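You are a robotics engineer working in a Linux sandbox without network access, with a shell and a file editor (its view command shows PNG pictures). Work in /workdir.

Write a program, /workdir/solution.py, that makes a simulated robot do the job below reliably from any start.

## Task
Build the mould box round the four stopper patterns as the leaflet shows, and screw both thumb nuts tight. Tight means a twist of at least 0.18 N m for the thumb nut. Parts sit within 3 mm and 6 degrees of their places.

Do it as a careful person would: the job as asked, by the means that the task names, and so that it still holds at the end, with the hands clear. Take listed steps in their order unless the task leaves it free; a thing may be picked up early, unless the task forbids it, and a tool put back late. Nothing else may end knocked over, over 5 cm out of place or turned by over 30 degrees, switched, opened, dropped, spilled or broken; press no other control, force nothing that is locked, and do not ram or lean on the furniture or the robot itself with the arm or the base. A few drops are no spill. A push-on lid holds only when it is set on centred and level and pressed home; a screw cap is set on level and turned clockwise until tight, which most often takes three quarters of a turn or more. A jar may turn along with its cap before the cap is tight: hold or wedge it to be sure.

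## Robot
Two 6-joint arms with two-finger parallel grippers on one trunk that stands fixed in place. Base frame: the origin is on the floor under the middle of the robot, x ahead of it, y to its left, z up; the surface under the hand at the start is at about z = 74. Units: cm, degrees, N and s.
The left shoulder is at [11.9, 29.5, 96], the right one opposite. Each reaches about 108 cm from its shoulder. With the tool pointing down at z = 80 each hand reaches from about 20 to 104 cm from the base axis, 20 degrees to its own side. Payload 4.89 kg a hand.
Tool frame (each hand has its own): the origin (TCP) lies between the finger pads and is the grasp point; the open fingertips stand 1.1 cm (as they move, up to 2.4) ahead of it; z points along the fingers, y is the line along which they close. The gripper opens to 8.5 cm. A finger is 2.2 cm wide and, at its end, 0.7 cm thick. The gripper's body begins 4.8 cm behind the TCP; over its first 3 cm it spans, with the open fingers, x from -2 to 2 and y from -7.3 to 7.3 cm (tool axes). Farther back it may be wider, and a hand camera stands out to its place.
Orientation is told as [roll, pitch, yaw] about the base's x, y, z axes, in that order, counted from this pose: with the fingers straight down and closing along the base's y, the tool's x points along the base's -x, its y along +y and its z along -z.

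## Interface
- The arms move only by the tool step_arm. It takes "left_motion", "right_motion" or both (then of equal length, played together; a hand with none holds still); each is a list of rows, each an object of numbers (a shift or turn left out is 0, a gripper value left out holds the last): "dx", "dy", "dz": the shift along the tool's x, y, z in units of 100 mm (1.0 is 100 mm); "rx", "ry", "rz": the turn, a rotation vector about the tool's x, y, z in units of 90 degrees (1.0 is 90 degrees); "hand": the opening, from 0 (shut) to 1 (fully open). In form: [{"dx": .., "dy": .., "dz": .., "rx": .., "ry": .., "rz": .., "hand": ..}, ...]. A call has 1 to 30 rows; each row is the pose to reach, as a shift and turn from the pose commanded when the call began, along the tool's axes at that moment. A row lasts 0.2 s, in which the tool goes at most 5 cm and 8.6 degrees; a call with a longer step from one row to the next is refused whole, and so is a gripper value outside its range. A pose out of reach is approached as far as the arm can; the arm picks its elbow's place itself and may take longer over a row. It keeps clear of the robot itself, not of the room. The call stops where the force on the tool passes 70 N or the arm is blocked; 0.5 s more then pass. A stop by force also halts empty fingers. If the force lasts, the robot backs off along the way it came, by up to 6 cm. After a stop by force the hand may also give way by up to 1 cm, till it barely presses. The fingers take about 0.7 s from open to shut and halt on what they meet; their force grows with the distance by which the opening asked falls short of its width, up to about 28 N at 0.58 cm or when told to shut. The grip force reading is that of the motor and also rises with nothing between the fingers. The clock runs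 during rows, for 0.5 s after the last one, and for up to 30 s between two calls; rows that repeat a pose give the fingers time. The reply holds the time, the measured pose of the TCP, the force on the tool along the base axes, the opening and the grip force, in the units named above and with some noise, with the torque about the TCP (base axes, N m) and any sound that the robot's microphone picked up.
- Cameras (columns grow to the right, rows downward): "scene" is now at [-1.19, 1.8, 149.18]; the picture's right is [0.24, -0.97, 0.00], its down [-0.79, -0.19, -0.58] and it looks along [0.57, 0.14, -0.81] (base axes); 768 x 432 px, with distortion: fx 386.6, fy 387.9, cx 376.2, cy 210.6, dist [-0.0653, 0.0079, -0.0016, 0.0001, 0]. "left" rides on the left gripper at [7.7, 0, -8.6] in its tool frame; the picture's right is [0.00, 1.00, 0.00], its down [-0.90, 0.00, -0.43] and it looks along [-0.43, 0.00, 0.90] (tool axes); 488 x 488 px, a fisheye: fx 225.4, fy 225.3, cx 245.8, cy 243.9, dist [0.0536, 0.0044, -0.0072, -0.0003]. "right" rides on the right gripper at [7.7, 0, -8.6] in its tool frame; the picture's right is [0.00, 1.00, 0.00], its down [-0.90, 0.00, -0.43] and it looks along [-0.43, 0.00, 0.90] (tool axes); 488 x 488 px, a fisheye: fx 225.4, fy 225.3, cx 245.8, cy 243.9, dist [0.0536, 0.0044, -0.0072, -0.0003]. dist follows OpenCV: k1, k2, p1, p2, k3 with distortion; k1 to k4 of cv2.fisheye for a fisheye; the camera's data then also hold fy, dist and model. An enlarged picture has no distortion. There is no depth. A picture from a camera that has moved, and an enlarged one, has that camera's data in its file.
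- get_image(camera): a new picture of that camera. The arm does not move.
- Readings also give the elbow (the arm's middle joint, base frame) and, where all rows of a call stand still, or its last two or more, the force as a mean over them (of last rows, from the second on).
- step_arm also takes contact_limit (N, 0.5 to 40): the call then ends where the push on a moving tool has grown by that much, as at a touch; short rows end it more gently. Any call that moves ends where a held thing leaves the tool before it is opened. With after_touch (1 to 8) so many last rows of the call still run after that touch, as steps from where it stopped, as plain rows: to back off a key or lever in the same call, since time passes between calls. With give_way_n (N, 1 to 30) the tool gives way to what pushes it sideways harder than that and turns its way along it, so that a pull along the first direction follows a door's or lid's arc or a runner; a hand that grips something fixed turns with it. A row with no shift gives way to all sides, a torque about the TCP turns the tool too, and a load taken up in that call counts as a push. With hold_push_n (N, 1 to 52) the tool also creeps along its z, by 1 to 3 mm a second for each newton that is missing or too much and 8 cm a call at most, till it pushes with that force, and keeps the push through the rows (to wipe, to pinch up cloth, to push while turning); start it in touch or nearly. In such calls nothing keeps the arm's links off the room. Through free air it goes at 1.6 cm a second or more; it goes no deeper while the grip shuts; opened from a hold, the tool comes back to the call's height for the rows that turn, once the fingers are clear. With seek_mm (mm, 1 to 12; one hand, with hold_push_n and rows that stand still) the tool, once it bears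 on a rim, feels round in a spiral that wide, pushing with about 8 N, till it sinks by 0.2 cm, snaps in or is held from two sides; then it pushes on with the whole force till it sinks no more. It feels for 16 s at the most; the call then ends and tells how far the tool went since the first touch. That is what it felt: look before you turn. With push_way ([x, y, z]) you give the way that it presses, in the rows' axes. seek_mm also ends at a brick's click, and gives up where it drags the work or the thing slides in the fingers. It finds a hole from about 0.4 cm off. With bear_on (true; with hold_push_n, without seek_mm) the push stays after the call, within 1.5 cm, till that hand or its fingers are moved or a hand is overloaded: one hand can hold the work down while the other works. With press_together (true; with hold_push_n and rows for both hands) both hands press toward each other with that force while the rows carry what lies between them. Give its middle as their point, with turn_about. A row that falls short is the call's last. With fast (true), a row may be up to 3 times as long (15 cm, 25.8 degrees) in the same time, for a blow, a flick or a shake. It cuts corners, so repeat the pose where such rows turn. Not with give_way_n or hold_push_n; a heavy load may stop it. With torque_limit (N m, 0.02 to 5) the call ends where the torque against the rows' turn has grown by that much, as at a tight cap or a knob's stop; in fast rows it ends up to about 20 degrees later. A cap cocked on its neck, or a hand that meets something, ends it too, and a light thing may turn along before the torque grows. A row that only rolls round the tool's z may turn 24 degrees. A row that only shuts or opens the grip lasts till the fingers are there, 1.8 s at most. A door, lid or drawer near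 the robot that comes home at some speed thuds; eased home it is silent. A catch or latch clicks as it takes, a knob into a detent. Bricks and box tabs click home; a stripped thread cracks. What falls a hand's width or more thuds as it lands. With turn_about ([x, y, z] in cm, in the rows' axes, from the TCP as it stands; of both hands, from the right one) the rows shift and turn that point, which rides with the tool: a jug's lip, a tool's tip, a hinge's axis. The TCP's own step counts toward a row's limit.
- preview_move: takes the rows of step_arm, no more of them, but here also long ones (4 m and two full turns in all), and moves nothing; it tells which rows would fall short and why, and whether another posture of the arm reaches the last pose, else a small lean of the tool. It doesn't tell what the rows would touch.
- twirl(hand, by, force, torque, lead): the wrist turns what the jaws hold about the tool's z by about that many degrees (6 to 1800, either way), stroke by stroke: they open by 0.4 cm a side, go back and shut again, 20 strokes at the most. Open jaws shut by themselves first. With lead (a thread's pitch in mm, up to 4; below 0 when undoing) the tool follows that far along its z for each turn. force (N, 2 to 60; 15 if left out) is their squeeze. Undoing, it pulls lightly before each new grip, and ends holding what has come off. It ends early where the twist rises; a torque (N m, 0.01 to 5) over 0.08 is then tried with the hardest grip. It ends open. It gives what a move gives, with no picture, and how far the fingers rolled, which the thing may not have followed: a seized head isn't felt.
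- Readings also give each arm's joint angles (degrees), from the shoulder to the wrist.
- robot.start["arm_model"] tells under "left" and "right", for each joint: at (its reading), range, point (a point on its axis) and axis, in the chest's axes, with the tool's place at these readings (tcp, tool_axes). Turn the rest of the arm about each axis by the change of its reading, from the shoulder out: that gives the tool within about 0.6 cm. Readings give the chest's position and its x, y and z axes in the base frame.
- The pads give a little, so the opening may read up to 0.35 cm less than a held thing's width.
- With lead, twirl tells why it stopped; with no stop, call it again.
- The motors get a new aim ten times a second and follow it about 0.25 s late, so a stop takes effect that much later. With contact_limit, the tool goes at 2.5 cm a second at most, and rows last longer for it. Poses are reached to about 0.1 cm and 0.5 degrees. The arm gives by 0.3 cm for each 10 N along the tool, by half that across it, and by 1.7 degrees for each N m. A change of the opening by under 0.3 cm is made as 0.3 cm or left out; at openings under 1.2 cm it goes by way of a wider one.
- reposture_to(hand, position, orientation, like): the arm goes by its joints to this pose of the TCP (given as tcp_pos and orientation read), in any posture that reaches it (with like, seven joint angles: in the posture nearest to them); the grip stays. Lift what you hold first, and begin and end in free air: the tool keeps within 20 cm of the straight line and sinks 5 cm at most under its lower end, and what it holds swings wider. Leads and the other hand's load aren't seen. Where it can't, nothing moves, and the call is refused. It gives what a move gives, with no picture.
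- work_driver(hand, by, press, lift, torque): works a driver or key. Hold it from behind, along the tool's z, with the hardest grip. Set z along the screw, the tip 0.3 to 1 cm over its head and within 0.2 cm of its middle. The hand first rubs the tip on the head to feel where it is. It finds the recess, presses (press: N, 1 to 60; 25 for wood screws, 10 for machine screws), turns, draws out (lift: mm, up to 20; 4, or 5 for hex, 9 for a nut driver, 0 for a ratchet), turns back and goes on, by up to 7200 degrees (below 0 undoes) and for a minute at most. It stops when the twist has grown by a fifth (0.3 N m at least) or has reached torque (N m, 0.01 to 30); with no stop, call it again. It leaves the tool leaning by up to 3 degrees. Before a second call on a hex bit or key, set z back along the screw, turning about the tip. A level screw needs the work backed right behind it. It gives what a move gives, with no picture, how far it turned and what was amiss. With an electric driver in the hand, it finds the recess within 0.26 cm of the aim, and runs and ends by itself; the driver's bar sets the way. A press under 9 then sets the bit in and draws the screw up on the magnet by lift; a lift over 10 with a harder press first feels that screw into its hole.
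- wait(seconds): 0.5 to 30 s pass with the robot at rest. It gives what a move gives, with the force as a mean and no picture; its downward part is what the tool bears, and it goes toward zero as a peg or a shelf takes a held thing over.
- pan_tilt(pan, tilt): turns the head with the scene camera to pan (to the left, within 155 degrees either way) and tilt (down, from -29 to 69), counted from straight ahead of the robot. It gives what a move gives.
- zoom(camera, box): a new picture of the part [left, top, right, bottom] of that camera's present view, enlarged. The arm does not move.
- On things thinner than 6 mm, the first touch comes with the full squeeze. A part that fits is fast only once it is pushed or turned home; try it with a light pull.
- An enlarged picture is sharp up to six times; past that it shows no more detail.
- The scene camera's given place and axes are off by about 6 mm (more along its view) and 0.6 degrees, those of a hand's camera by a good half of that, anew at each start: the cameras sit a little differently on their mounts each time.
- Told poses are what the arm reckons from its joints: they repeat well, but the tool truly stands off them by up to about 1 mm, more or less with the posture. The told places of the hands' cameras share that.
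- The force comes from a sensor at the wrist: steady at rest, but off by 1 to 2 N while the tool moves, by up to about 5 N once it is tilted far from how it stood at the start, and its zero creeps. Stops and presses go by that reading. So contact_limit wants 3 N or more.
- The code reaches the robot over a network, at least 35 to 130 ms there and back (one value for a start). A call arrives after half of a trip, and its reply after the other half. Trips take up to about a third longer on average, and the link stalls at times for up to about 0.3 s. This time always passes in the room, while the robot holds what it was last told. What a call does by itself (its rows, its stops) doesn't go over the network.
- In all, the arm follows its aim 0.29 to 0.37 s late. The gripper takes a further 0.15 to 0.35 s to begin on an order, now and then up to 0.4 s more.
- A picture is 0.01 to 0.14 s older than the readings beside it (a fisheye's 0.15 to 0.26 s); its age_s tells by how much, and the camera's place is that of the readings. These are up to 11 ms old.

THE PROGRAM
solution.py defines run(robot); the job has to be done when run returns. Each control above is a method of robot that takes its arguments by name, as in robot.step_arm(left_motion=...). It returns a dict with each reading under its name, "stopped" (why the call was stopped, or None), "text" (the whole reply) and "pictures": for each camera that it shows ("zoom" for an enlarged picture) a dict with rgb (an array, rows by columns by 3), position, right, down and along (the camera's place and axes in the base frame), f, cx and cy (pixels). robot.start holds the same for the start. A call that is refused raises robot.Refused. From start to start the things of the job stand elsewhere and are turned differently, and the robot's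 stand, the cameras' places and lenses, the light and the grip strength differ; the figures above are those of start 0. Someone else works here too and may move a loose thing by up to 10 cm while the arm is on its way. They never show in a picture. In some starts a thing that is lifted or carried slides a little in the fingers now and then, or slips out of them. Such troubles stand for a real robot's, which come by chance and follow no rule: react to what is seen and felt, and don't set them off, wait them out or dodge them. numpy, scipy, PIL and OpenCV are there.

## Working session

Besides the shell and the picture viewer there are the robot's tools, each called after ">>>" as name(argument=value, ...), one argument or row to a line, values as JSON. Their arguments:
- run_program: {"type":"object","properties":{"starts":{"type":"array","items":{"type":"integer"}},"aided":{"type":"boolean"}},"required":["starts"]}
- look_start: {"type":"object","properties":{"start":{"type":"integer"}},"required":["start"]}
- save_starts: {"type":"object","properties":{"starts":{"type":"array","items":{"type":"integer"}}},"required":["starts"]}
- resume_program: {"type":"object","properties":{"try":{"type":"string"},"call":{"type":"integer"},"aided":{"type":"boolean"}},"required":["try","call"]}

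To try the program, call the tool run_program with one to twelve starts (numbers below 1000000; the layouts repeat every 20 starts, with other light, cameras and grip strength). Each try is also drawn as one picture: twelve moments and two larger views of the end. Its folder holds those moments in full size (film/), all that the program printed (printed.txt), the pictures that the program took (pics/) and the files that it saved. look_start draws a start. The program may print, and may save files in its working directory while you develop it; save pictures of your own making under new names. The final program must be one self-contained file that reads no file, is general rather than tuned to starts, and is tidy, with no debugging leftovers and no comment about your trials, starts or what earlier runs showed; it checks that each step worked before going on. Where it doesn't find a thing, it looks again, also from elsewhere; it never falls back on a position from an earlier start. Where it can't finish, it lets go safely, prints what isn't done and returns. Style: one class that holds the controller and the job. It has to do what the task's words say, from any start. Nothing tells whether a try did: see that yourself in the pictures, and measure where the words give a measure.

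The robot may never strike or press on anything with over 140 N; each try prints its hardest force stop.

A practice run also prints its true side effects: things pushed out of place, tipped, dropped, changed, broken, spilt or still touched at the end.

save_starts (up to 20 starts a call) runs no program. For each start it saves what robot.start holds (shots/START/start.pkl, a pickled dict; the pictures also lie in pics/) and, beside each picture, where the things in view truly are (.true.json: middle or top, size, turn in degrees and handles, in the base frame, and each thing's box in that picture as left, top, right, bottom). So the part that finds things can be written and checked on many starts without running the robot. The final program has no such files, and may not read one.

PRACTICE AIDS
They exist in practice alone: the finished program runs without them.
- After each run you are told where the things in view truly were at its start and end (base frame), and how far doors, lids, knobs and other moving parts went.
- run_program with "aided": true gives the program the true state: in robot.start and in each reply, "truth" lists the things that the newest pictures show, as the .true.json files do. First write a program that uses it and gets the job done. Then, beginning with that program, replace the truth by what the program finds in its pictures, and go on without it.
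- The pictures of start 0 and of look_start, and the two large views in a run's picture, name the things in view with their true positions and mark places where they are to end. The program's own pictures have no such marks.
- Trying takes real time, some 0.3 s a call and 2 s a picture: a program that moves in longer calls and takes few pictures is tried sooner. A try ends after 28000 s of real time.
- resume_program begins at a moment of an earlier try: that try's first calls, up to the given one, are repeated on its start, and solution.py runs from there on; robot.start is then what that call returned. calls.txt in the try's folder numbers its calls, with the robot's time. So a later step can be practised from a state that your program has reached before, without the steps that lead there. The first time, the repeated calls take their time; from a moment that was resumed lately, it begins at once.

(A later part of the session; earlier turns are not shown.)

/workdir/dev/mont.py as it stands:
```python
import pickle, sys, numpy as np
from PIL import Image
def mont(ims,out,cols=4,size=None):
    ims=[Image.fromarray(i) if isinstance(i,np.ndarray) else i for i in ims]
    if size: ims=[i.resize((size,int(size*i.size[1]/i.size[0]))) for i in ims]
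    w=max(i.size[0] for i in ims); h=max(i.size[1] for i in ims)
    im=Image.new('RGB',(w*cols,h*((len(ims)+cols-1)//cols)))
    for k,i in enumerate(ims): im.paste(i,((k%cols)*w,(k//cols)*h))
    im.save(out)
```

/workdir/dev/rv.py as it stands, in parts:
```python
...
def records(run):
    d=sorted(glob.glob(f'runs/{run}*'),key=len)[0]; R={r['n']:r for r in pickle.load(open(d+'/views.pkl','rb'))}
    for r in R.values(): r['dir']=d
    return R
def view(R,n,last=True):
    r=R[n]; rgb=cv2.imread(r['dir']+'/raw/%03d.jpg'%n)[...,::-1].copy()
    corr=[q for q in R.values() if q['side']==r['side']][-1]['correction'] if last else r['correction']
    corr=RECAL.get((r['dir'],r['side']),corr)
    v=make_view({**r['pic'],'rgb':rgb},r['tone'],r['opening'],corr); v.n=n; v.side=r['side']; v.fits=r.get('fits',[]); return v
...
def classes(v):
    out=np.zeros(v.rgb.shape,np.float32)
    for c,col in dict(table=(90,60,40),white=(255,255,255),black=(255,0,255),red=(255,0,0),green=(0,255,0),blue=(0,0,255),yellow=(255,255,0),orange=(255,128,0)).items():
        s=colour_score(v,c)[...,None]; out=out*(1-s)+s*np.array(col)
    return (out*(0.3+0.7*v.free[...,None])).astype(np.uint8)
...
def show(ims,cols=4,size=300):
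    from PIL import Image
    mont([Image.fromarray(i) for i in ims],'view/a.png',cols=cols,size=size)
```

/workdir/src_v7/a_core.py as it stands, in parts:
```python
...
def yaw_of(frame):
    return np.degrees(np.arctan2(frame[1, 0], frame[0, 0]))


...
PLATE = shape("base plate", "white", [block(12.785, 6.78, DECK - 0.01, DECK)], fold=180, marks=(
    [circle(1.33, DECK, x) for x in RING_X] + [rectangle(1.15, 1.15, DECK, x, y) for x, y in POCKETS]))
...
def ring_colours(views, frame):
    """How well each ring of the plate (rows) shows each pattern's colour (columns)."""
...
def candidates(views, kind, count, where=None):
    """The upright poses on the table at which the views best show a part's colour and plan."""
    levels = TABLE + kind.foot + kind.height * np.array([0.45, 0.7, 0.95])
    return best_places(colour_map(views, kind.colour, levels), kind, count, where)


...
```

>>> run_program(
  starts=[3012,3013,3014,3015,3016,3017,3018,3019,3020,3021,3022,3023],
)

```text
start 3012: the program ran to its end; ended at 1631 s after 680 calls; force stops 0; side effects: none; picture: runs/022_start3012/film.png
truly, at the start (base frame, cm): mould box base middle [47.9, 7.9, 78.8], turned -8.0 degrees; ball stopper pattern middle [84.7, -22.8, 76.2], turned -41.0 degrees; faceted stopper pattern middle [37.7, -33.0, 76.2], turned 140.0 degrees; pointed stopper pattern middle [60.4, -17.3, 76.5], turned -141.0 degrees; drum stopper pattern middle [57.4, -9.2, 76.0], turned 7.0 degrees; locating dome middle [61.6, -9.0, 74.9], turned -71.0 degrees; locating dome middle [66.4, -0.1, 74.9], turned -63.0 degrees; locating dome middle [46.3, -22.0, 74.9], turned -45.0 degrees; locating dome middle [63.2, -36.8, 74.9], turned 168.0 degrees; corner post middle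 [73.5, 26.1, 77.5], turned 147.0 degrees; corner post middle [80.3, 42.6, 77.5], turned 28.0 degrees; corner post middle [67.3, 41.6, 77.5], turned -116.0 degrees; corner post middle [59.9, -4.5, 77.5], turned 159.0 degrees; long wall middle [52.4, 40.2, 77.5], turned -83.0 degrees; long wall middle [56.7, 40.7, 77.5], turned -83.0 degrees; short wall middle [60.5, 46.0, 77.5], turned -83.0 degrees
truly, at the end (base frame, cm): mould box base middle [47.9, 7.9, 78.8], turned -7.0 degrees; ball stopper pattern middle [42.8, 8.5, 78.0], turned -93.0 degrees; faceted stopper pattern middle [46.1, 8.1, 78.0], turned -143.0 degrees; pointed stopper pattern middle [49.5, 7.6, 78.3], turned -162.0 degrees; drum stopper pattern middle [52.9, 7.2, 77.8], turned -31.0 degrees; locating dome middle [51.6, 10.2, 76.7], turned 139.0 degrees; locating dome middle [44.2, 5.6, 76.7], turned 22.0 degrees; locating dome middle [50.9, 4.7, 76.7], turned -95.0 degrees; corner post middle [55.7, 2.6, 78.3], turned 173.0 degrees; corner post middle [38.9, 4.8, 78.3], turned -7.0 degrees; corner post middle [40.0, 13.1, 78.3], turned -98.0 degrees; corner post middle [56.9, 11.0, 78.3], turned 172.0 degrees; long wall middle [48.5, 12.0, 78.8], turned 173.0 degrees; long wall middle [47.3, 3.7, 78.8], turned 173.0 degrees; short wall middle [39.4, 9.0, 78.8], turned -97.0 degrees; short wall middle [56.3, 6.7, 78.8], turned 82.0 degrees
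The mould box is built and both thumb nuts are tight.

start 3013: the program ran to its end; ended at 1392 s after 595 calls; force stops 0; side effects: none; picture: runs/022_start3013/film.png
truly, at the start (base frame, cm): mould box base middle [70.2, 4.9, 78.8], turned -89.0 degrees; ball stopper pattern middle [94.4, -32.7, 76.2], turned 30.0 degrees; faceted stopper pattern middle [73.5, -13.6, 76.2], turned 106.0 degrees; pointed stopper pattern middle [81.3, -19.8, 76.5], turned 136.0 degrees; drum stopper pattern middle [52.1, 4.8, 76.0], turned 165.0 degrees; locating dome middle [80.4, -37.2, 74.9], turned -153.0 degrees; locating dome middle [53.8, -32.7, 74.9], turned 60.0 degrees; locating dome middle [66.0, -20.9, 74.9], turned 36.0 degrees; locating dome middle [73.4, -29.7, 74.9], turned 78.0 degrees; corner post middle [89.9, 41.6, 77.5], turned 84.0 degrees; corner post middle [54.0, 11.7, 77.5], turned -62.0 degrees; corner post middle [79.0, 43.0, 77.5], turned 165.0 degrees; corner post middle [52.1, 24.8, 77.5], turned -170.0 degrees; long wall middle [65.1, 36.0, 77.5], turned -88.0 degrees; long wall middle [69.4, 36.2, 77.5], turned -88.0 degrees; short wall middle [73.7, 41.1, 77.5], turned -88.0 degrees
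truly, at the end (base frame, cm): mould box base middle [70.1, 4.8, 78.8], turned -89.0 degrees; ball stopper pattern middle [70.0, 9.9, 78.0], turned 165.0 degrees; faceted stopper pattern middle [70.0, 6.5, 78.0], turned 136.0 degrees; pointed stopper pattern middle [70.2, 3.1, 78.3], turned -177.0 degrees; drum stopper pattern middle [70.1, -0.3, 77.8], turned 135.0 degrees; locating dome middle [72.8, 1.5, 76.7], turned -92.0 degrees; locating dome middle [67.3, 8.2, 76.7], turned 61.0 degrees; locating dome middle [67.4, 1.4, 76.7], turned 36.0 degrees; locating dome middle [72.7, 8.2, 76.7], turned -117.0 degrees; corner post middle [65.8, 13.3, 78.3], turned 91.0 degrees; corner post middle [74.2, 13.4, 78.3], turned 1.0 degrees; corner post middle [74.5, -3.6, 78.3], turned -179.0 degrees; corner post middle [66.0, -3.7, 78.3], turned -179.0 degrees; long wall middle [74.3, 4.8, 78.8], turned 91.0 degrees; long wall middle [65.9, 4.7, 78.8], turned 91.0 degrees; short wall middle [70.3, -3.7, 78.8], turned -180.0 degrees
The mould box is built and both thumb nuts are tight.

start 3014: the program ran to its end; ended at 1440 s after 625 calls; force stops 0; side effects: none; picture: runs/022_start3014/film.png
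truly, at the start (base frame, cm): mould box base middle [57.6, 3.8, 78.8], turned -92.0 degrees; ball stopper pattern middle [70.2, -21.0, 76.2], turned 51.0 degrees; faceted stopper pattern middle [58.8, -16.2, 76.2], turned -173.0 degrees; pointed stopper pattern middle [52.7, -15.9, 76.5], turned -150.0 degrees; drum stopper pattern middle [47.4, -20.0, 76.0], turned 19.0 degrees; locating dome middle [47.3, -8.0, 74.9], turned -132.0 degrees; locating dome middle [80.5, -17.6, 74.9], turned -145.0 degrees; locating dome middle [63.4, -21.8, 74.9], turned -163.0 degrees; locating dome middle [59.1, -22.4, 74.9], turned 60.0 degrees; corner post middle [76.9, 37.5, 77.5], turned 69.0 degrees; corner post middle [88.9, 34.1, 77.5], turned 58.0 degrees; corner post middle [72.3, 45.5, 77.5], turned -134.0 degrees; corner post middle [35.7, 13.9, 77.5], turned -83.0 degrees; long wall middle [51.9, 29.0, 77.5], turned -88.0 degrees; long wall middle [56.3, 29.2, 77.5], turned -88.0 degrees; short wall middle [60.5, 34.1, 77.5], turned -88.0 degrees
truly, at the end (base frame, cm): mould box base middle [57.5, 3.8, 78.8], turned -92.0 degrees; ball stopper pattern middle [57.6, 8.9, 78.0], turned 80.0 degrees; faceted stopper pattern middle [57.6, 5.5, 78.0], turned -47.0 degrees; pointed stopper pattern middle [57.4, 2.1, 78.3], turned -76.0 degrees; drum stopper pattern middle [57.4, -1.2, 77.8], turned 144.0 degrees; locating dome middle [54.7, 0.5, 76.7], turned -150.0 degrees; locating dome middle [60.3, 7.2, 76.7], turned -71.0 degrees; locating dome middle [60.1, 0.3, 76.7], turned -135.0 degrees; locating dome middle [54.8, 7.3, 76.7], turned 58.0 degrees; corner post middle [53.5, 12.5, 78.3], turned 88.0 degrees; corner post middle [61.9, 12.2, 78.3], turned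 178.0 degrees; corner post middle [61.5, -4.8, 78.3], turned 177.0 degrees; corner post middle [53.0, -4.6, 78.3], turned -91.0 degrees; long wall middle [53.3, 3.9, 78.8], turned -92.0 degrees; long wall middle [61.7, 3.6, 78.8], turned -91.0 degrees; short wall middle [57.7, 12.3, 78.8], turned 178.0 degrees
The mould box is built and both thumb nuts are tight.

start 3015: the program ran to its end; ended at 1343 s after 595 calls; force stops 0; side effects: none; picture: runs/022_start3015/film.png
truly, at the start (base frame, cm): mould box base middle [49.6, 12.5, 78.8], turned -83.0 degrees; ball stopper pattern middle [62.9, 9.0, 76.2], turned 175.0 degrees; faceted stopper pattern middle [71.6, -4.2, 76.2], turned 123.0 degrees; pointed stopper pattern middle [63.9, -21.1, 76.5], turned 72.0 degrees; drum stopper pattern middle [54.8, -33.2, 76.0], turned 87.0 degrees; locating dome middle [37.4, -16.1, 74.9], turned -151.0 degrees; locating dome middle [49.2, -22.2, 74.9], turned 46.0 degrees; locating dome middle [44.8, -12.9, 74.9], turned -8.0 degrees; locating dome middle [68.1, 4.9, 74.9], turned 51.0 degrees; corner post middle [91.9, 49.6, 77.5], turned 89.0 degrees; corner post middle [78.7, 45.5, 77.5], turned 122.0 degrees; corner post middle [42.3, 30.7, 77.5], turned -166.0 degrees; corner post middle [69.7, 22.2, 77.5], turned 171.0 degrees; long wall middle [63.1, 40.4, 77.5], turned -98.0 degrees; long wall middle [67.4, 39.8, 77.5], turned -98.0 degrees; short wall middle [72.4, 43.9, 77.5], turned -98.0 degrees
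truly, at the end (base frame, cm): mould box base middle [49.4, 12.6, 78.8], turned -83.0 degrees; ball stopper pattern middle [48.8, 17.7, 78.0], turned 108.0 degrees; faceted stopper pattern middle [49.2, 14.3, 78.0], turned 97.0 degrees; pointed stopper pattern middle [49.7, 10.8, 78.3], turned -160.0 degrees; drum stopper pattern middle [50.1, 7.5, 77.8], turned -146.0 degrees; locating dome middle [52.5, 9.5, 76.7], turned -159.0 degrees; locating dome middle [51.7, 16.3, 76.7], turned 38.0 degrees; locating dome middle [47.2, 8.8, 76.7], turned 44.0 degrees; locating dome middle [46.3, 15.6, 76.7], turned 74.0 degrees; corner post middle [54.7, 4.7, 78.3], turned 97.0 degrees; corner post middle [46.4, 3.6, 78.3], turned 97.0 degrees; corner post middle [52.5, 21.6, 78.3], turned -172.0 degrees; corner post middle [44.2, 20.4, 78.3], turned -172.0 degrees; long wall middle [45.3, 12.0, 78.8], turned 97.0 degrees; long wall middle [53.6, 13.1, 78.8], turned 98.0 degrees; short wall middle [50.5, 4.1, 78.8], turned -173.0 degrees
The mould box is built and both thumb nuts are tight.

start 3016: the program ran to its end; ended at 133 s after 105 calls; force stops 0; side effects: none; picture: runs/022_start3016/film.png
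truly, at the start (base frame, cm): mould box base middle [64.5, 7.0, 78.8], turned -175.0 degrees; ball stopper pattern middle [60.0, -6.8, 76.2], turned -55.0 degrees; faceted stopper pattern middle [57.7, -15.8, 76.2], turned 119.0 degrees; pointed stopper pattern middle [63.9, -22.4, 76.5], turned -27.0 degrees; drum stopper pattern middle [52.7, -28.2, 76.0], turned 52.0 degrees; locating dome middle [76.5, -19.1, 74.9], turned -105.0 degrees; locating dome middle [87.8, -32.9, 74.9], turned -88.0 degrees; locating dome middle [89.0, -24.7, 74.9], turned 32.0 degrees; locating dome middle [88.2, -19.6, 74.9], turned 22.0 degrees; corner post middle [93.1, 33.8, 77.5], turned -54.0 degrees; corner post middle [76.7, 45.1, 77.5], turned 19.0 degrees; corner post middle [54.4, 20.5, 77.5], turned 141.0 degrees; corner post middle [64.2, 24.3, 77.5], turned 105.0 degrees; long wall middle [68.8, 27.0, 77.5], turned -90.0 degrees; long wall middle [73.2, 27.0, 77.5], turned -90.0 degrees; short wall middle [77.6, 31.8, 77.5], turned -90.0 degrees
truly, at the end (base frame, cm): mould box base middle [64.5, 7.0, 78.8], turned -175.0 degrees; ball stopper pattern middle [60.0, -6.8, 76.2], turned -55.0 degrees; faceted stopper pattern middle [57.7, -15.8, 76.2], turned 119.0 degrees; pointed stopper pattern middle [63.9, -22.4, 76.5], turned -27.0 degrees; drum stopper pattern middle [52.7, -28.2, 76.0], turned 52.0 degrees; locating dome middle [76.5, -19.1, 74.9], turned -105.0 degrees; locating dome middle [87.8, -32.9, 74.9], turned -88.0 degrees; locating dome middle [89.0, -24.7, 74.9], turned 32.0 degrees; locating dome middle [88.2, -19.6, 74.9], turned 22.0 degrees; corner post middle [93.1, 33.8, 77.5], turned -54.0 degrees; corner post middle [76.7, 45.1,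 77.5], turned 19.0 degrees; corner post middle [54.4, 20.5, 77.5], turned 141.0 degrees; corner post middle [64.2, 24.3, 77.5], turned 105.0 degrees; long wall middle [68.8, 27.0, 77.5], turned -90.0 degrees; long wall middle [73.2, 27.0, 77.5], turned -90.0 degrees; short wall middle [77.6, 31.8, 77.5], turned -90.0 degrees
Stopped: the base plate was not found
Not done: nothing has been built.

start 3017: the program ran to its end; ended at 1444 s after 649 calls; force stops 0; side effects: none; picture: runs/022_start3017/film.png
truly, at the start (base frame, cm): mould box base middle [67.0, 19.5, 78.8], turned -90.0 degrees; ball stopper pattern middle [95.4, -7.5, 76.2], turned 70.0 degrees; faceted stopper pattern middle [51.4, 25.8, 76.2], turned -107.0 degrees; pointed stopper pattern middle [80.4, -5.1, 76.5], turned -115.0 degrees; drum stopper pattern middle [51.4, 5.3, 76.0], turned 134.0 degrees; locating dome middle [72.9, -7.4, 74.9], turned 159.0 degrees; locating dome middle [53.0, 16.9, 74.9], turned -169.0 degrees; locating dome middle [57.6, -9.0, 74.9], turned -178.0 degrees; locating dome middle [82.8, 3.9, 74.9], turned 72.0 degrees; corner post middle [76.3, 28.0, 77.5], turned -10.0 degrees; corner post middle [52.4, 41.8, 77.5], turned -139.0 degrees; corner post middle [98.7, 49.4, 77.5], turned -19.0 degrees; corner post middle [56.2, 29.3, 77.5], turned -174.0 degrees; long wall middle [66.2, 47.0, 77.5], turned -103.0 degrees; long wall middle [70.5, 46.0, 77.5], turned -103.0 degrees; short wall middle [75.8, 49.7, 77.5], turned -103.0 degrees
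truly, at the end (base frame, cm): mould box base middle [66.9, 19.5, 78.8], turned -90.0 degrees; ball stopper pattern middle [67.0, 24.6, 78.0], turned -35.0 degrees; faceted stopper pattern middle [66.9, 21.3, 78.0], turned 180.0 degrees; pointed stopper pattern middle [67.0, 17.8, 78.3], turned -145.0 degrees; drum stopper pattern middle [67.0, 14.4, 77.8], turned 74.0 degrees; locating dome middle [64.2, 16.1, 76.7], turned -175.0 degrees; locating dome middle [64.2, 22.9, 76.7], turned -154.0 degrees; locating dome middle [69.6, 16.1, 76.7], turned -148.0 degrees; locating dome middle [69.6, 22.9, 76.7], turned -18.0 degrees; corner post middle [62.7, 11.1, 78.3], turned 0.0 degrees; corner post middle [71.2, 11.1, 78.3], turned -180.0 degrees; corner post middle [71.1, 28.1, 78.3], turned 0.0 degrees; corner post middle [62.7, 28.0, 78.3], turned -180.0 degrees; long wall middle [62.8, 19.5, 78.8], turned 90.0 degrees; long wall middle [71.2, 19.5, 78.8], turned 90.0 degrees; short wall middle [67.0, 11.0, 78.8], turned 180.0 degrees
The mould box is built and both thumb nuts are tight.

start 3018: the program ran to its end; ended at 1394 s after 623 calls; force stops 0; side effects: none; picture: runs/022_start3018/film.png
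truly, at the start (base frame, cm): mould box base middle [62.1, 0.3, 78.8], turned 81.0 degrees; ball stopper pattern middle [73.8, -41.2, 76.2], turned -99.0 degrees; faceted stopper pattern middle [72.1, -31.6, 76.2], turned 107.0 degrees; pointed stopper pattern middle [50.4, -19.2, 76.5], turned -110.0 degrees; drum stopper pattern middle [92.1, -25.2, 76.0], turned 146.0 degrees; locating dome middle [73.4, -22.5, 74.9], turned 146.0 degrees; locating dome middle [81.0, -18.7, 74.9], turned -118.0 degrees; locating dome middle [68.0, -26.8, 74.9], turned -35.0 degrees; locating dome middle [72.4, -16.6, 74.9], turned -149.0 degrees; corner post middle [53.1, 22.9, 77.5], turned 101.0 degrees; corner post middle [80.9, 20.1, 77.5], turned 145.0 degrees; corner post middle [95.4, 40.2, 77.5], turned 170.0 degrees; corner post middle [88.0, 26.0, 77.5], turned -107.0 degrees; long wall middle [62.7, 27.9, 77.5], turned -95.0 degrees; long wall middle [67.1, 27.5, 77.5], turned -95.0 degrees; short wall middle [71.9, 31.9, 77.5], turned -95.0 degrees
truly, at the end (base frame, cm): mould box base middle [62.0, 0.3, 78.8], turned 81.0 degrees; ball stopper pattern middle [61.2, -4.8, 78.0], turned -32.0 degrees; faceted stopper pattern middle [61.7, -1.5, 78.0], turned -144.0 degrees; pointed stopper pattern middle [62.2, 2.0, 78.3], turned -43.0 degrees; drum stopper pattern middle [62.7, 5.3, 77.8], turned 153.0 degrees; locating dome middle [58.8, -2.6, 76.7], turned 137.0 degrees; locating dome middle [64.1, -3.5, 76.7], turned -112.0 degrees; locating dome middle [59.8, 4.1, 76.7], turned -43.0 degrees; locating dome middle [65.2, 3.3, 76.7], turned 171.0 degrees; corner post middle [59.1, 9.3, 78.3], turned 81.0 degrees; corner post middle [56.6, -7.4, 78.3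], turned 171.0 degrees; corner post middle [67.4, 8.0, 78.3], turned 81.0 degrees; corner post middle [64.9, -8.8, 78.3], turned 171.0 degrees; long wall middle [66.1, -0.4, 78.8], turned 81.0 degrees; long wall middle [57.9, 0.9, 78.8], turned 81.0 degrees; short wall middle [60.8, -8.1, 78.8], turned 171.0 degrees
The mould box is built and both thumb nuts are tight.

start 3019: the program ran to its end; ended at 1412 s after 612 calls; force stops 0; side effects: none; picture: runs/022_start3019/film.png
truly, at the start (base frame, cm): mould box base middle [62.8, 14.3, 78.8], turned 78.0 degrees; ball stopper pattern middle [42.6, 16.9, 76.2], turned -20.0 degrees; faceted stopper pattern middle [72.4, -26.5, 76.2], turned -28.0 degrees; pointed stopper pattern middle [52.7, -10.6, 76.5], turned -86.0 degrees; drum stopper pattern middle [46.4, -18.3, 76.0], turned -174.0 degrees; locating dome middle [71.6, -4.5, 74.9], turned 171.0 degrees; locating dome middle [64.3, -9.5, 74.9], turned 15.0 degrees; locating dome middle [55.5, -2.1, 74.9], turned -11.0 degrees; locating dome middle [47.1, -2.4, 74.9], turned 86.0 degrees; corner post middle [68.4, 35.8, 77.5], turned -69.0 degrees; corner post middle [76.4, 55.8, 77.5], turned 173.0 degrees; corner post middle [70.6, 45.8, 77.5], turned 37.0 degrees; corner post middle [59.7, 33.8, 77.5], turned -115.0 degrees; long wall middle [50.1, 52.2, 77.5], turned -106.0 degrees; long wall middle [54.3, 50.9, 77.5], turned -106.0 degrees; short wall middle [59.9, 54.3, 77.5], turned -106.0 degrees
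truly, at the end (base frame, cm): mould box base middle [62.7, 14.3, 78.8], turned 79.0 degrees; ball stopper pattern middle [61.7, 9.3, 78.0], turned -106.0 degrees; faceted stopper pattern middle [62.4, 12.6, 78.0], turned 79.0 degrees; pointed stopper pattern middle [63.1, 16.0, 78.3], turned -112.0 degrees; drum stopper pattern middle [63.8, 19.3, 77.8], turned -50.0 degrees; locating dome middle [66.0, 17.1, 76.7], turned -170.0 degrees; locating dome middle [64.7, 10.5, 76.7], turned 33.0 degrees; locating dome middle [59.4, 11.5, 76.7], turned 67.0 degrees; locating dome middle [60.7, 18.2, 76.7], turned 105.0 degrees; corner post middle [60.3, 23.5, 78.3], turned -101.0 degrees; corner post middle [56.9, 6.8, 78.3], turned 169.0 degrees; corner post middle [65.2, 5.1, 78.3], turned -12.0 degrees; corner post middle [68.5, 21.8, 78.3], turned -103.0 degrees; long wall middle [58.7, 15.1, 78.8], turned 78.0 degrees; long wall middle [66.8, 13.4, 78.8], turned 79.0 degrees; short wall middle [61.1, 6.0, 78.8], turned 168.0 degrees
The mould box is built and both thumb nuts are tight.

start 3020: the program ran to its end; ended at 1337 s after 606 calls; force stops 0; side effects: none; picture: runs/022_start3020/film.png
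truly, at the start (base frame, cm): mould box base middle [51.1, 14.5, 78.8], turned -59.0 degrees; ball stopper pattern middle [77.2, -24.7, 76.2], turned 127.0 degrees; faceted stopper pattern middle [35.1, -18.2, 76.2], turned -7.0 degrees; pointed stopper pattern middle [35.0, 1.4, 76.5], turned 45.0 degrees; drum stopper pattern middle [64.5, 33.6, 76.0], turned -28.0 degrees; locating dome middle [59.2, -16.6, 74.9], turned -88.0 degrees; locating dome middle [66.5, 4.7, 74.9], turned 164.0 degrees; locating dome middle [65.7, -5.8, 74.9], turned 92.0 degrees; locating dome middle [63.6, -19.3, 74.9], turned -20.0 degrees; corner post middle [69.5, 58.7, 77.5], turned 11.0 degrees; corner post middle [93.3, 48.5, 77.5], turned 37.0 degrees; corner post middle [67.9, -1.9, 77.5], turned -134.0 degrees; corner post middle [64.8, 46.3, 77.5], turned 126.0 degrees; long wall middle [50.2, 46.4, 77.5], turned -90.0 degrees; long wall middle [54.6, 46.4, 77.5], turned -90.0 degrees; short wall middle [59.0, 51.3, 77.5], turned -90.0 degrees
truly, at the end (base frame, cm): mould box base middle [51.1, 14.5, 78.8], turned -59.0 degrees; ball stopper pattern middle [48.5, 18.9, 78.0], turned -112.0 degrees; faceted stopper pattern middle [50.2, 16.0, 78.0], turned 31.0 degrees; pointed stopper pattern middle [51.9, 13.1, 78.3], turned 31.0 degrees; drum stopper pattern middle [53.7, 10.2, 77.8], turned -87.0 degrees; locating dome middle [50.4, 10.2, 76.7], turned -72.0 degrees; locating dome middle [47.0, 16.1, 76.7], turned -120.0 degrees; locating dome middle [51.6, 18.8, 76.7], turned -132.0 degrees; locating dome middle [55.2, 13.0, 76.7], turned -35.0 degrees; corner post middle [43.1, 19.7, 78.3], turned 31.0 degrees; corner post middle [50.4, 24.0, 78.3], turned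 121.0 degrees; corner post middle [51.8, 5.1, 78.3], turned -149.0 degrees; corner post middle [59.1, 9.4, 78.3], turned 30.0 degrees; long wall middle [54.7, 16.7, 78.8], turned 121.0 degrees; long wall middle [47.5, 12.4, 78.8], turned 121.0 degrees; short wall middle [55.5, 7.3, 78.8], turned -149.0 degrees
The mould box is built and both thumb nuts are tight.

start 3021: the program ran to its end; ended at 1790 s after 761 calls; force stops 0; side effects: none; picture: runs/022_start3021/film.png
truly, at the start (base frame, cm): mould box base middle [72.5, 7.9, 78.8], turned -99.0 degrees; ball stopper pattern middle [63.8, -17.0, 76.2], turned -6.0 degrees; faceted stopper pattern middle [76.6, -14.2, 76.2], turned -30.0 degrees; pointed stopper pattern middle [93.9, -19.4, 76.5], turned -101.0 degrees; drum stopper pattern middle [67.3, -9.7, 76.0], turned 86.0 degrees; locating dome middle [87.7, -11.7, 74.9], turned 137.0 degrees; locating dome middle [69.8, -30.7, 74.9], turned -149.0 degrees; locating dome middle [55.3, -0.1, 74.9], turned -90.0 degrees; locating dome middle [68.5, -22.3, 74.9], turned -168.0 degrees; corner post middle [89.9, 28.0, 77.5], turned -91.0 degrees; corner post middle [86.6, 23.0, 77.5], turned -56.0 degrees; corner post middle [57.3, 16.3, 77.5], turned 52.0 degrees; corner post middle [86.8, 40.9, 77.5], turned 166.0 degrees; long wall middle [64.7, 33.6, 77.5], turned -65.0 degrees; long wall middle [68.7, 35.5, 77.5], turned -65.0 degrees; short wall middle [70.7, 41.7, 77.5], turned -65.0 degrees
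truly, at the end (base frame, cm): mould box base middle [72.4, 7.9, 78.8], turned -99.0 degrees; ball stopper pattern middle [73.1, 13.0, 78.0], turned -73.0 degrees; faceted stopper pattern middle [72.7, 9.6, 78.0], turned 82.0 degrees; pointed stopper pattern middle [72.1, 6.2, 78.3], turned -20.0 degrees; drum stopper pattern middle [71.7, 2.9, 77.8], turned 121.0 degrees; locating dome middle [75.6, 10.9, 76.7], turned 113.0 degrees; locating dome middle [74.6, 4.1, 76.7], turned 173.0 degrees; locating dome middle [70.2, 11.7, 76.7], turned -69.0 degrees; locating dome middle [69.2, 5.0, 76.7], turned -177.0 degrees; corner post middle [77.9, 15.8, 78.3], turned -99.0 degrees; corner post middle [75.3, -1.1, 78.3], turned -99.0 degrees; corner post middle [67.0, 0.2, 78.3], turned 82.0 degrees; corner post middle [69.5, 17.0, 78.3], turned 171.0 degrees; long wall middle [76.6, 7.4, 78.8], turned -99.0 degrees; long wall middle [68.3, 8.5, 78.8], turned -98.0 degrees; short wall middle [71.2, -0.5, 78.8], turned -8.0 degrees
The mould box is built and both thumb nuts are tight.

start 3022: the program ran to its end; ended at 2191 s after 914 calls; force stops 0; side effects: none; picture: runs/022_start3022/film.png
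truly, at the start (base frame, cm): mould box base middle [58.6, 4.9, 78.8], turned -9.0 degrees; ball stopper pattern middle [86.6, -19.1, 76.2], turned -20.0 degrees; faceted stopper pattern middle [79.3, -14.8, 76.2], turned -47.0 degrees; pointed stopper pattern middle [63.6, -22.7, 76.5], turned 24.0 degrees; drum stopper pattern middle [70.6, -32.3, 76.0], turned -136.0 degrees; locating dome middle [97.6, -24.4, 74.9], turned 124.0 degrees; locating dome middle [95.6, -30.0, 74.9], turned 9.0 degrees; locating dome middle [59.7, -28.4, 74.9], turned 24.0 degrees; locating dome middle [53.5, -31.3, 74.9], turned 95.0 degrees; corner post middle [92.2, 29.6, 77.5], turned -67.0 degrees; corner post middle [97.7, 28.0, 77.5], turned 109.0 degrees; corner post middle [77.7, -4.0, 77.5], turned -116.0 degrees; corner post middle [77.1, 10.4, 77.5], turned -62.0 degrees; long wall middle [56.0, 33.9, 77.5], turned -102.0 degrees; long wall middle [60.3, 33.0, 77.5], turned -102.0 degrees; short wall middle [65.6, 36.8, 77.5], turned -102.0 degrees
truly, at the end (base frame, cm): mould box base middle [58.6, 4.8, 78.8], turned -9.0 degrees; ball stopper pattern middle [53.5, 5.6, 78.0], turned -59.0 degrees; faceted stopper pattern middle [56.8, 5.1, 78.0], turned -54.0 degrees; pointed stopper pattern middle [60.2, 4.6, 78.3], turned 27.0 degrees; drum stopper pattern middle [63.6, 4.0, 77.8], turned -146.0 degrees; locating dome middle [61.5, 1.6, 76.7], turned 59.0 degrees; locating dome middle [55.6, 8.0, 76.7], turned -127.0 degrees; locating dome middle [54.8, 2.7, 76.7], turned -168.0 degrees; corner post middle [66.3, -0.7, 78.3], turned -100.0 degrees; corner post middle [67.7, 7.6, 78.3], turned 171.0 degrees; corner post middle [50.9, 10.4, 78.3], turned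 171.0 degrees; corner post middle [49.5, 2.0, 78.3], turned -99.0 degrees; long wall middle [59.3, 8.9, 78.8], turned 171.0 degrees; long wall middle [58.0, 0.7, 78.8], turned 171.0 degrees; short wall middle [67.0, 3.4, 78.8], turned 80.0 degrees; short wall middle [50.2, 6.1, 78.8], turned 81.0 degrees
The mould box is built and both thumb nuts are tight.

start 3023: the program ran to its end; ended at 1582 s after 678 calls; force stops 0; side effects: none; picture: runs/022_start3023/film.png
truly, at the start (base frame, cm): mould box base middle [59.6, 10.8, 78.8], turned -90.0 degrees; ball stopper pattern middle [57.9, -31.1, 76.2], turned -151.0 degrees; faceted stopper pattern middle [52.3, -8.0, 76.2], turned -11.0 degrees; pointed stopper pattern middle [37.2, 3.6, 76.5], turned 1.0 degrees; drum stopper pattern middle [45.8, -13.2, 76.0], turned 24.0 degrees; locating dome middle [46.6, 9.6, 74.9], turned -125.0 degrees; locating dome middle [40.5, -13.0, 74.9], turned 2.0 degrees; locating dome middle [40.3, 10.7, 74.9], turned -16.0 degrees; locating dome middle [57.4, -6.2, 74.9], turned -109.0 degrees; corner post middle [43.4, 31.8, 77.5], turned -89.0 degrees; corner post middle [72.9, 24.6, 77.5], turned -25.0 degrees; corner post middle [39.2, 19.6, 77.5], turned -39.0 degrees; corner post middle [84.8, 46.9, 77.5], turned -104.0 degrees; long wall middle [55.1, 41.3, 77.5], turned -86.0 degrees; long wall middle [59.5, 41.6, 77.5], turned -86.0 degrees; short wall middle [63.6, 46.7, 77.5], turned -86.0 degrees
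truly, at the end (base frame, cm): mould box base middle [59.5, 10.8, 78.8], turned -90.0 degrees; ball stopper pattern middle [59.5, 15.8, 78.0], turned -76.0 degrees; faceted stopper pattern middle [59.5, 12.5, 78.0], turned -90.0 degrees; pointed stopper pattern middle [59.5, 9.0, 78.3], turned -59.0 degrees; drum stopper pattern middle [59.6, 5.6, 77.8], turned 99.0 degrees; locating dome middle [56.8, 7.4, 76.7], turned -94.0 degrees; locating dome middle [62.2, 14.1, 76.7], turned 48.0 degrees; locating dome middle [56.8, 14.1, 76.7], turned 14.0 degrees; locating dome middle [62.2, 7.3, 76.7], turned -49.0 degrees; corner post middle [63.7, 19.3, 78.3], turned -90.0 degrees; corner post middle [55.3, 19.3, 78.3], turned 0.0 degrees; corner post middle [63.8, 2.3, 78.3], turned 0.0 degrees; corner post middle [55.3, 2.2, 78.3], turned -90.0 degrees; long wall middle [55.3, 10.7, 78.8], turned 90.0 degrees; long wall middle [63.7, 10.7, 78.8], turned 90.0 degrees; short wall middle [59.7, 2.2, 78.8], turned -180.0 degrees
The mould box is built and both thumb nuts are tight.
```

```bash
cd /workdir; grep -cE "TROUBLE" runs/022_*/log.txt; grep -hE "TROUBLE" runs/022_*/log.txt | sort | uniq -c; python - <<'E'
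import sys; sys.path[:0]=['src','dev']
from rv import *
R=records('022_start3016'); V=[view(R,n) for n in range(1,25)]
for n in range(1,25): print(n,R[n]['side'],R[n]['tone'])
found=candidates(V,PLATE,4)
for f in found: print(f[:2,3],yaw_of(f),ring_colours(V,f).max(0)); 
print(ring_colours(V,found[0]))
ims=[]
for n in (9,10,11,21,22,23): ims+= [V[n-1].rgb, classes(V[n-1])]
show(ims,4,400)
E
```

```text
runs/022_start3012/log.txt:1
runs/022_start3013/log.txt:0
runs/022_start3014/log.txt:1
runs/022_start3015/log.txt:0
runs/022_start3016/log.txt:0
runs/022_start3017/log.txt:1
runs/022_start3018/log.txt:0
runs/022_start3019/log.txt:1
runs/022_start3020/log.txt:0
runs/022_start3021/log.txt:3
runs/022_start3022/log.txt:7
runs/022_start3023/log.txt:1
      2 TROUBLE LookupError('the corner post slipped out of the fingers')
      1 TROUBLE LookupError('the drum pattern is not where it was')
      1 TROUBLE LookupError('the locating dome is not where it was')
      1 TROUBLE LookupError('the locating dome slipped out of the fingers')
      1 TROUBLE LookupError('the long wall is not where it was')
      2 TROUBLE LookupError('the long wall slipped out of the fingers')
      1 TROUBLE LookupError('the pointed pattern is not where it was')
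      3 TROUBLE LookupError('the short wall is not where it was')
      2 TROUBLE LookupError('the short wall slipped out of the fingers')
      1 TROUBLE RuntimeError('the corner post did not go home')
1 left [ 0.1  -0.1   4.74]
2 left [ 0.09 -0.09  4.61]
3 left [ 0.09 -0.1   4.58]
4 left [ 0.11 -0.12  4.55]
5 left [ 0.11 -0.12  4.54]
6 left [ 0.1  -0.1   4.63]
7 left [ 0.09 -0.09  4.67]
8 left [ 0.09 -0.09  4.62]
9 left [ 0.1  -0.1   4.68]
10 left [ 0.09 -0.09  4.67]
11 left [ 0.1  -0.1   4.55]
12 left [ 0.11 -0.13  4.52]
13 right [ 0.19 -0.18  4.5 ]
14 right [ 0.19 -0.18  4.5 ]
15 right [ 0.19 -0.18  4.5 ]
16 right [ 0.19 -0.18  4.5 ]
17 right [ 0.19 -0.18  4.5 ]
18 right [ 0.19 -0.18  4.5 ]
19 right [ 0.19 -0.18  4.5 ]
20 right [ 0.19 -0.18  4.5 ]
21 right [ 0.19 -0.18  4.5 ]
22 right [ 0.19 -0.18  4.5 ]
23 right [ 0.19 -0.18  4.5 ]
24 right [ 0.19 -0.18  4.5 ]
[27.6 43.8] 87.5 [0. 0. 0. 0.]
[27.9 65.7] 89.99999999999999 [0. 0. 0. 0.]
[29.1 25.8] 100.0 [0. 0. 0. 0.]
[117.9  48.9] 0.0 [0.   0.01 0.   0.  ]
[[0. 0. 0. 0.]
 [0. 0. 0. 0.]
 [0. 0. 0. 0.]
 [0. 0. 0. 0.]]
```

View /workdir/view/a.png

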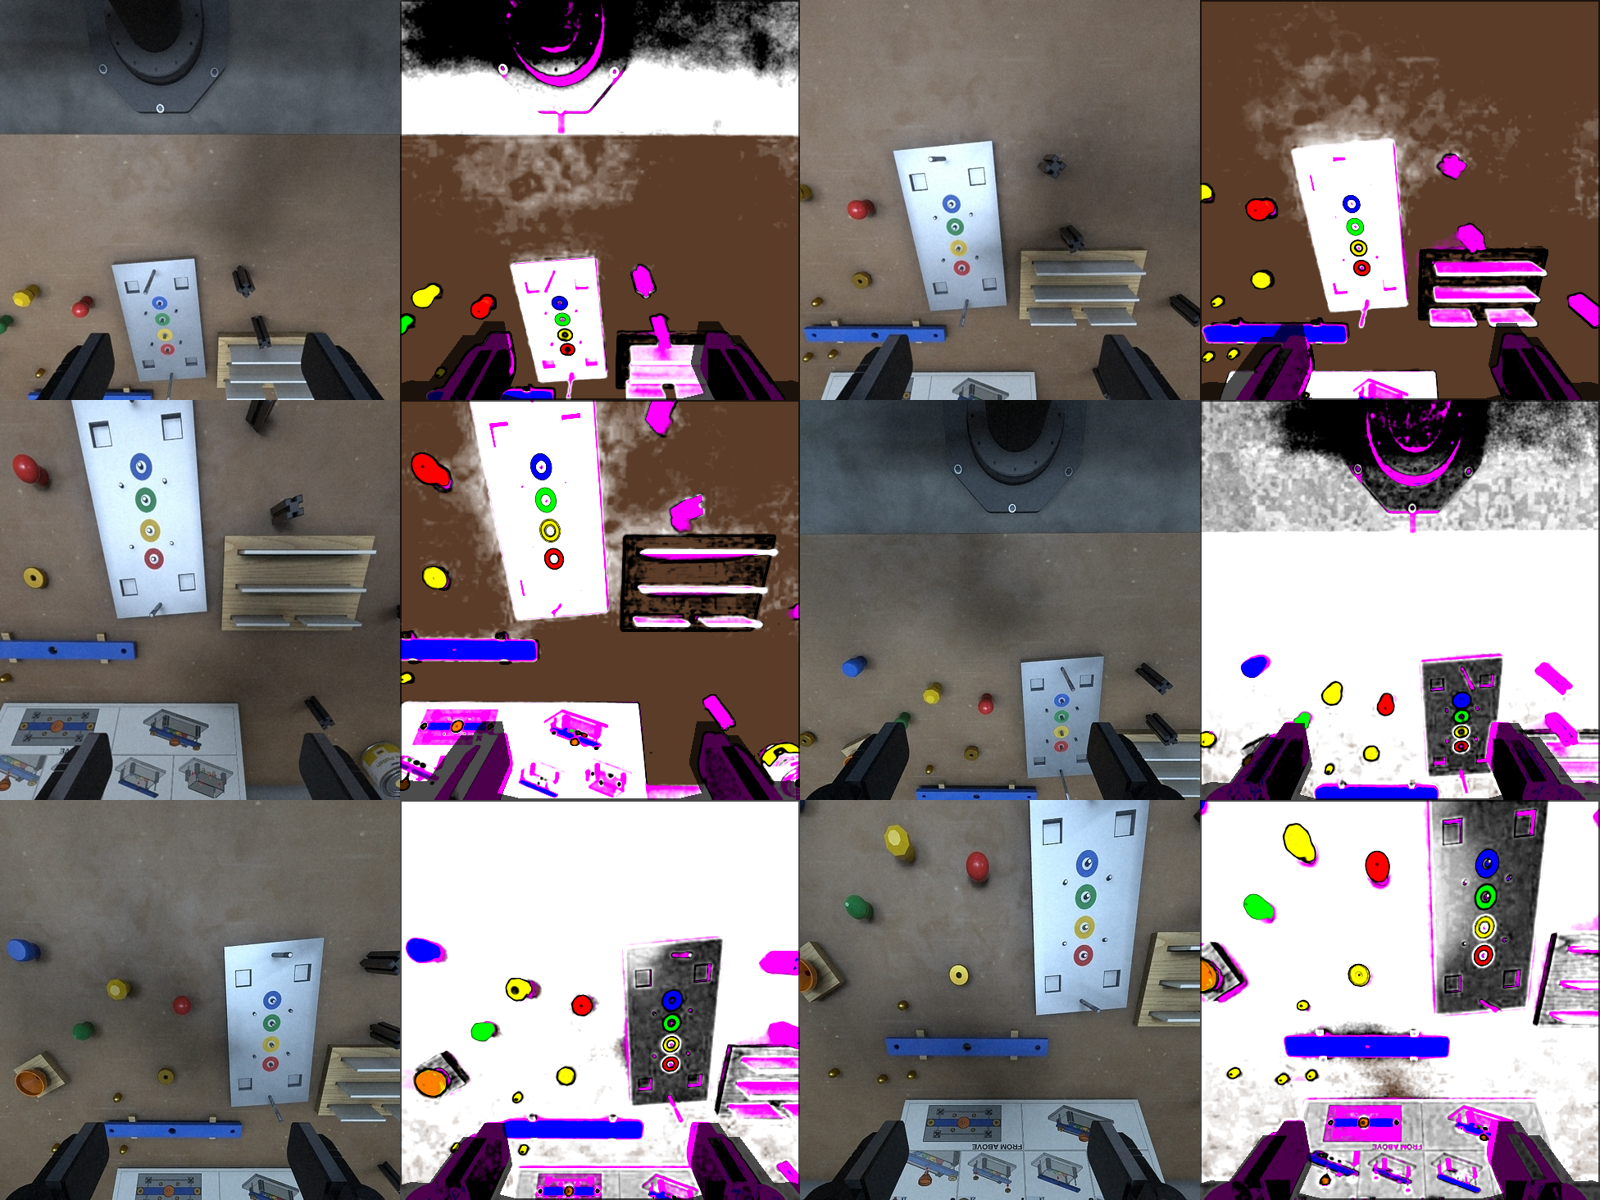

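>>> save_starts(
  starts=[5000,5001,5002,5003,5004,5005,5006,5007,5008,5009,5010,5011,5012,5013,5014,5015,5016,5017,5018,5019],
)

```text
shots/5000: start.pkl, pics/000_scene.true.json, pics/000_right.true.json, pics/000_left.true.json
shots/5001: start.pkl, pics/000_scene.true.json, pics/000_right.true.json, pics/000_left.true.json
shots/5002: start.pkl, pics/000_scene.true.json, pics/000_right.true.json, pics/000_left.true.json
shots/5003: start.pkl, pics/000_scene.true.json, pics/000_right.true.json, pics/000_left.true.json
shots/5004: start.pkl, pics/000_scene.true.json, pics/000_right.true.json, pics/000_left.true.json
shots/5005: start.pkl, pics/000_scene.true.json, pics/000_right.true.json, pics/000_left.true.json
shots/5006: start.pkl, pics/000_scene.true.json, pics/000_right.true.json, pics/000_left.true.json
shots/5007: start.pkl, pics/000_scene.true.json, pics/000_right.true.json, pics/000_left.true.json
shots/5008: start.pkl, pics/000_scene.true.json, pics/000_right.true.json, pics/000_left.true.json
shots/5009: start.pkl, pics/000_scene.true.json, pics/000_right.true.json, pics/000_left.true.json
shots/5010: start.pkl, pics/000_scene.true.json, pics/000_right.true.json, pics/000_left.true.json
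shots/5011: start.pkl, pics/000_scene.true.json, pics/000_right.true.json, pics/000_left.true.json
shots/5012: start.pkl, pics/000_scene.true.json, pics/000_right.true.json, pics/000_left.true.json
shots/5013: start.pkl, pics/000_scene.true.json, pics/000_right.true.json, pics/000_left.true.json
shots/5014: start.pkl, pics/000_scene.true.json, pics/000_right.true.json, pics/000_left.true.json
shots/5015: start.pkl, pics/000_scene.true.json, pics/000_right.true.json, pics/000_left.true.json
shots/5016: start.pkl, pics/000_scene.true.json, pics/000_right.true.json, pics/000_left.true.json
shots/5017: start.pkl, pics/000_scene.true.json, pics/000_right.true.json, pics/000_left.true.json
shots/5018: start.pkl, pics/000_scene.true.json, pics/000_right.true.json, pics/000_left.true.json
shots/5019: start.pkl, pics/000_scene.true.json, pics/000_right.true.json, pics/000_left.true.json
```

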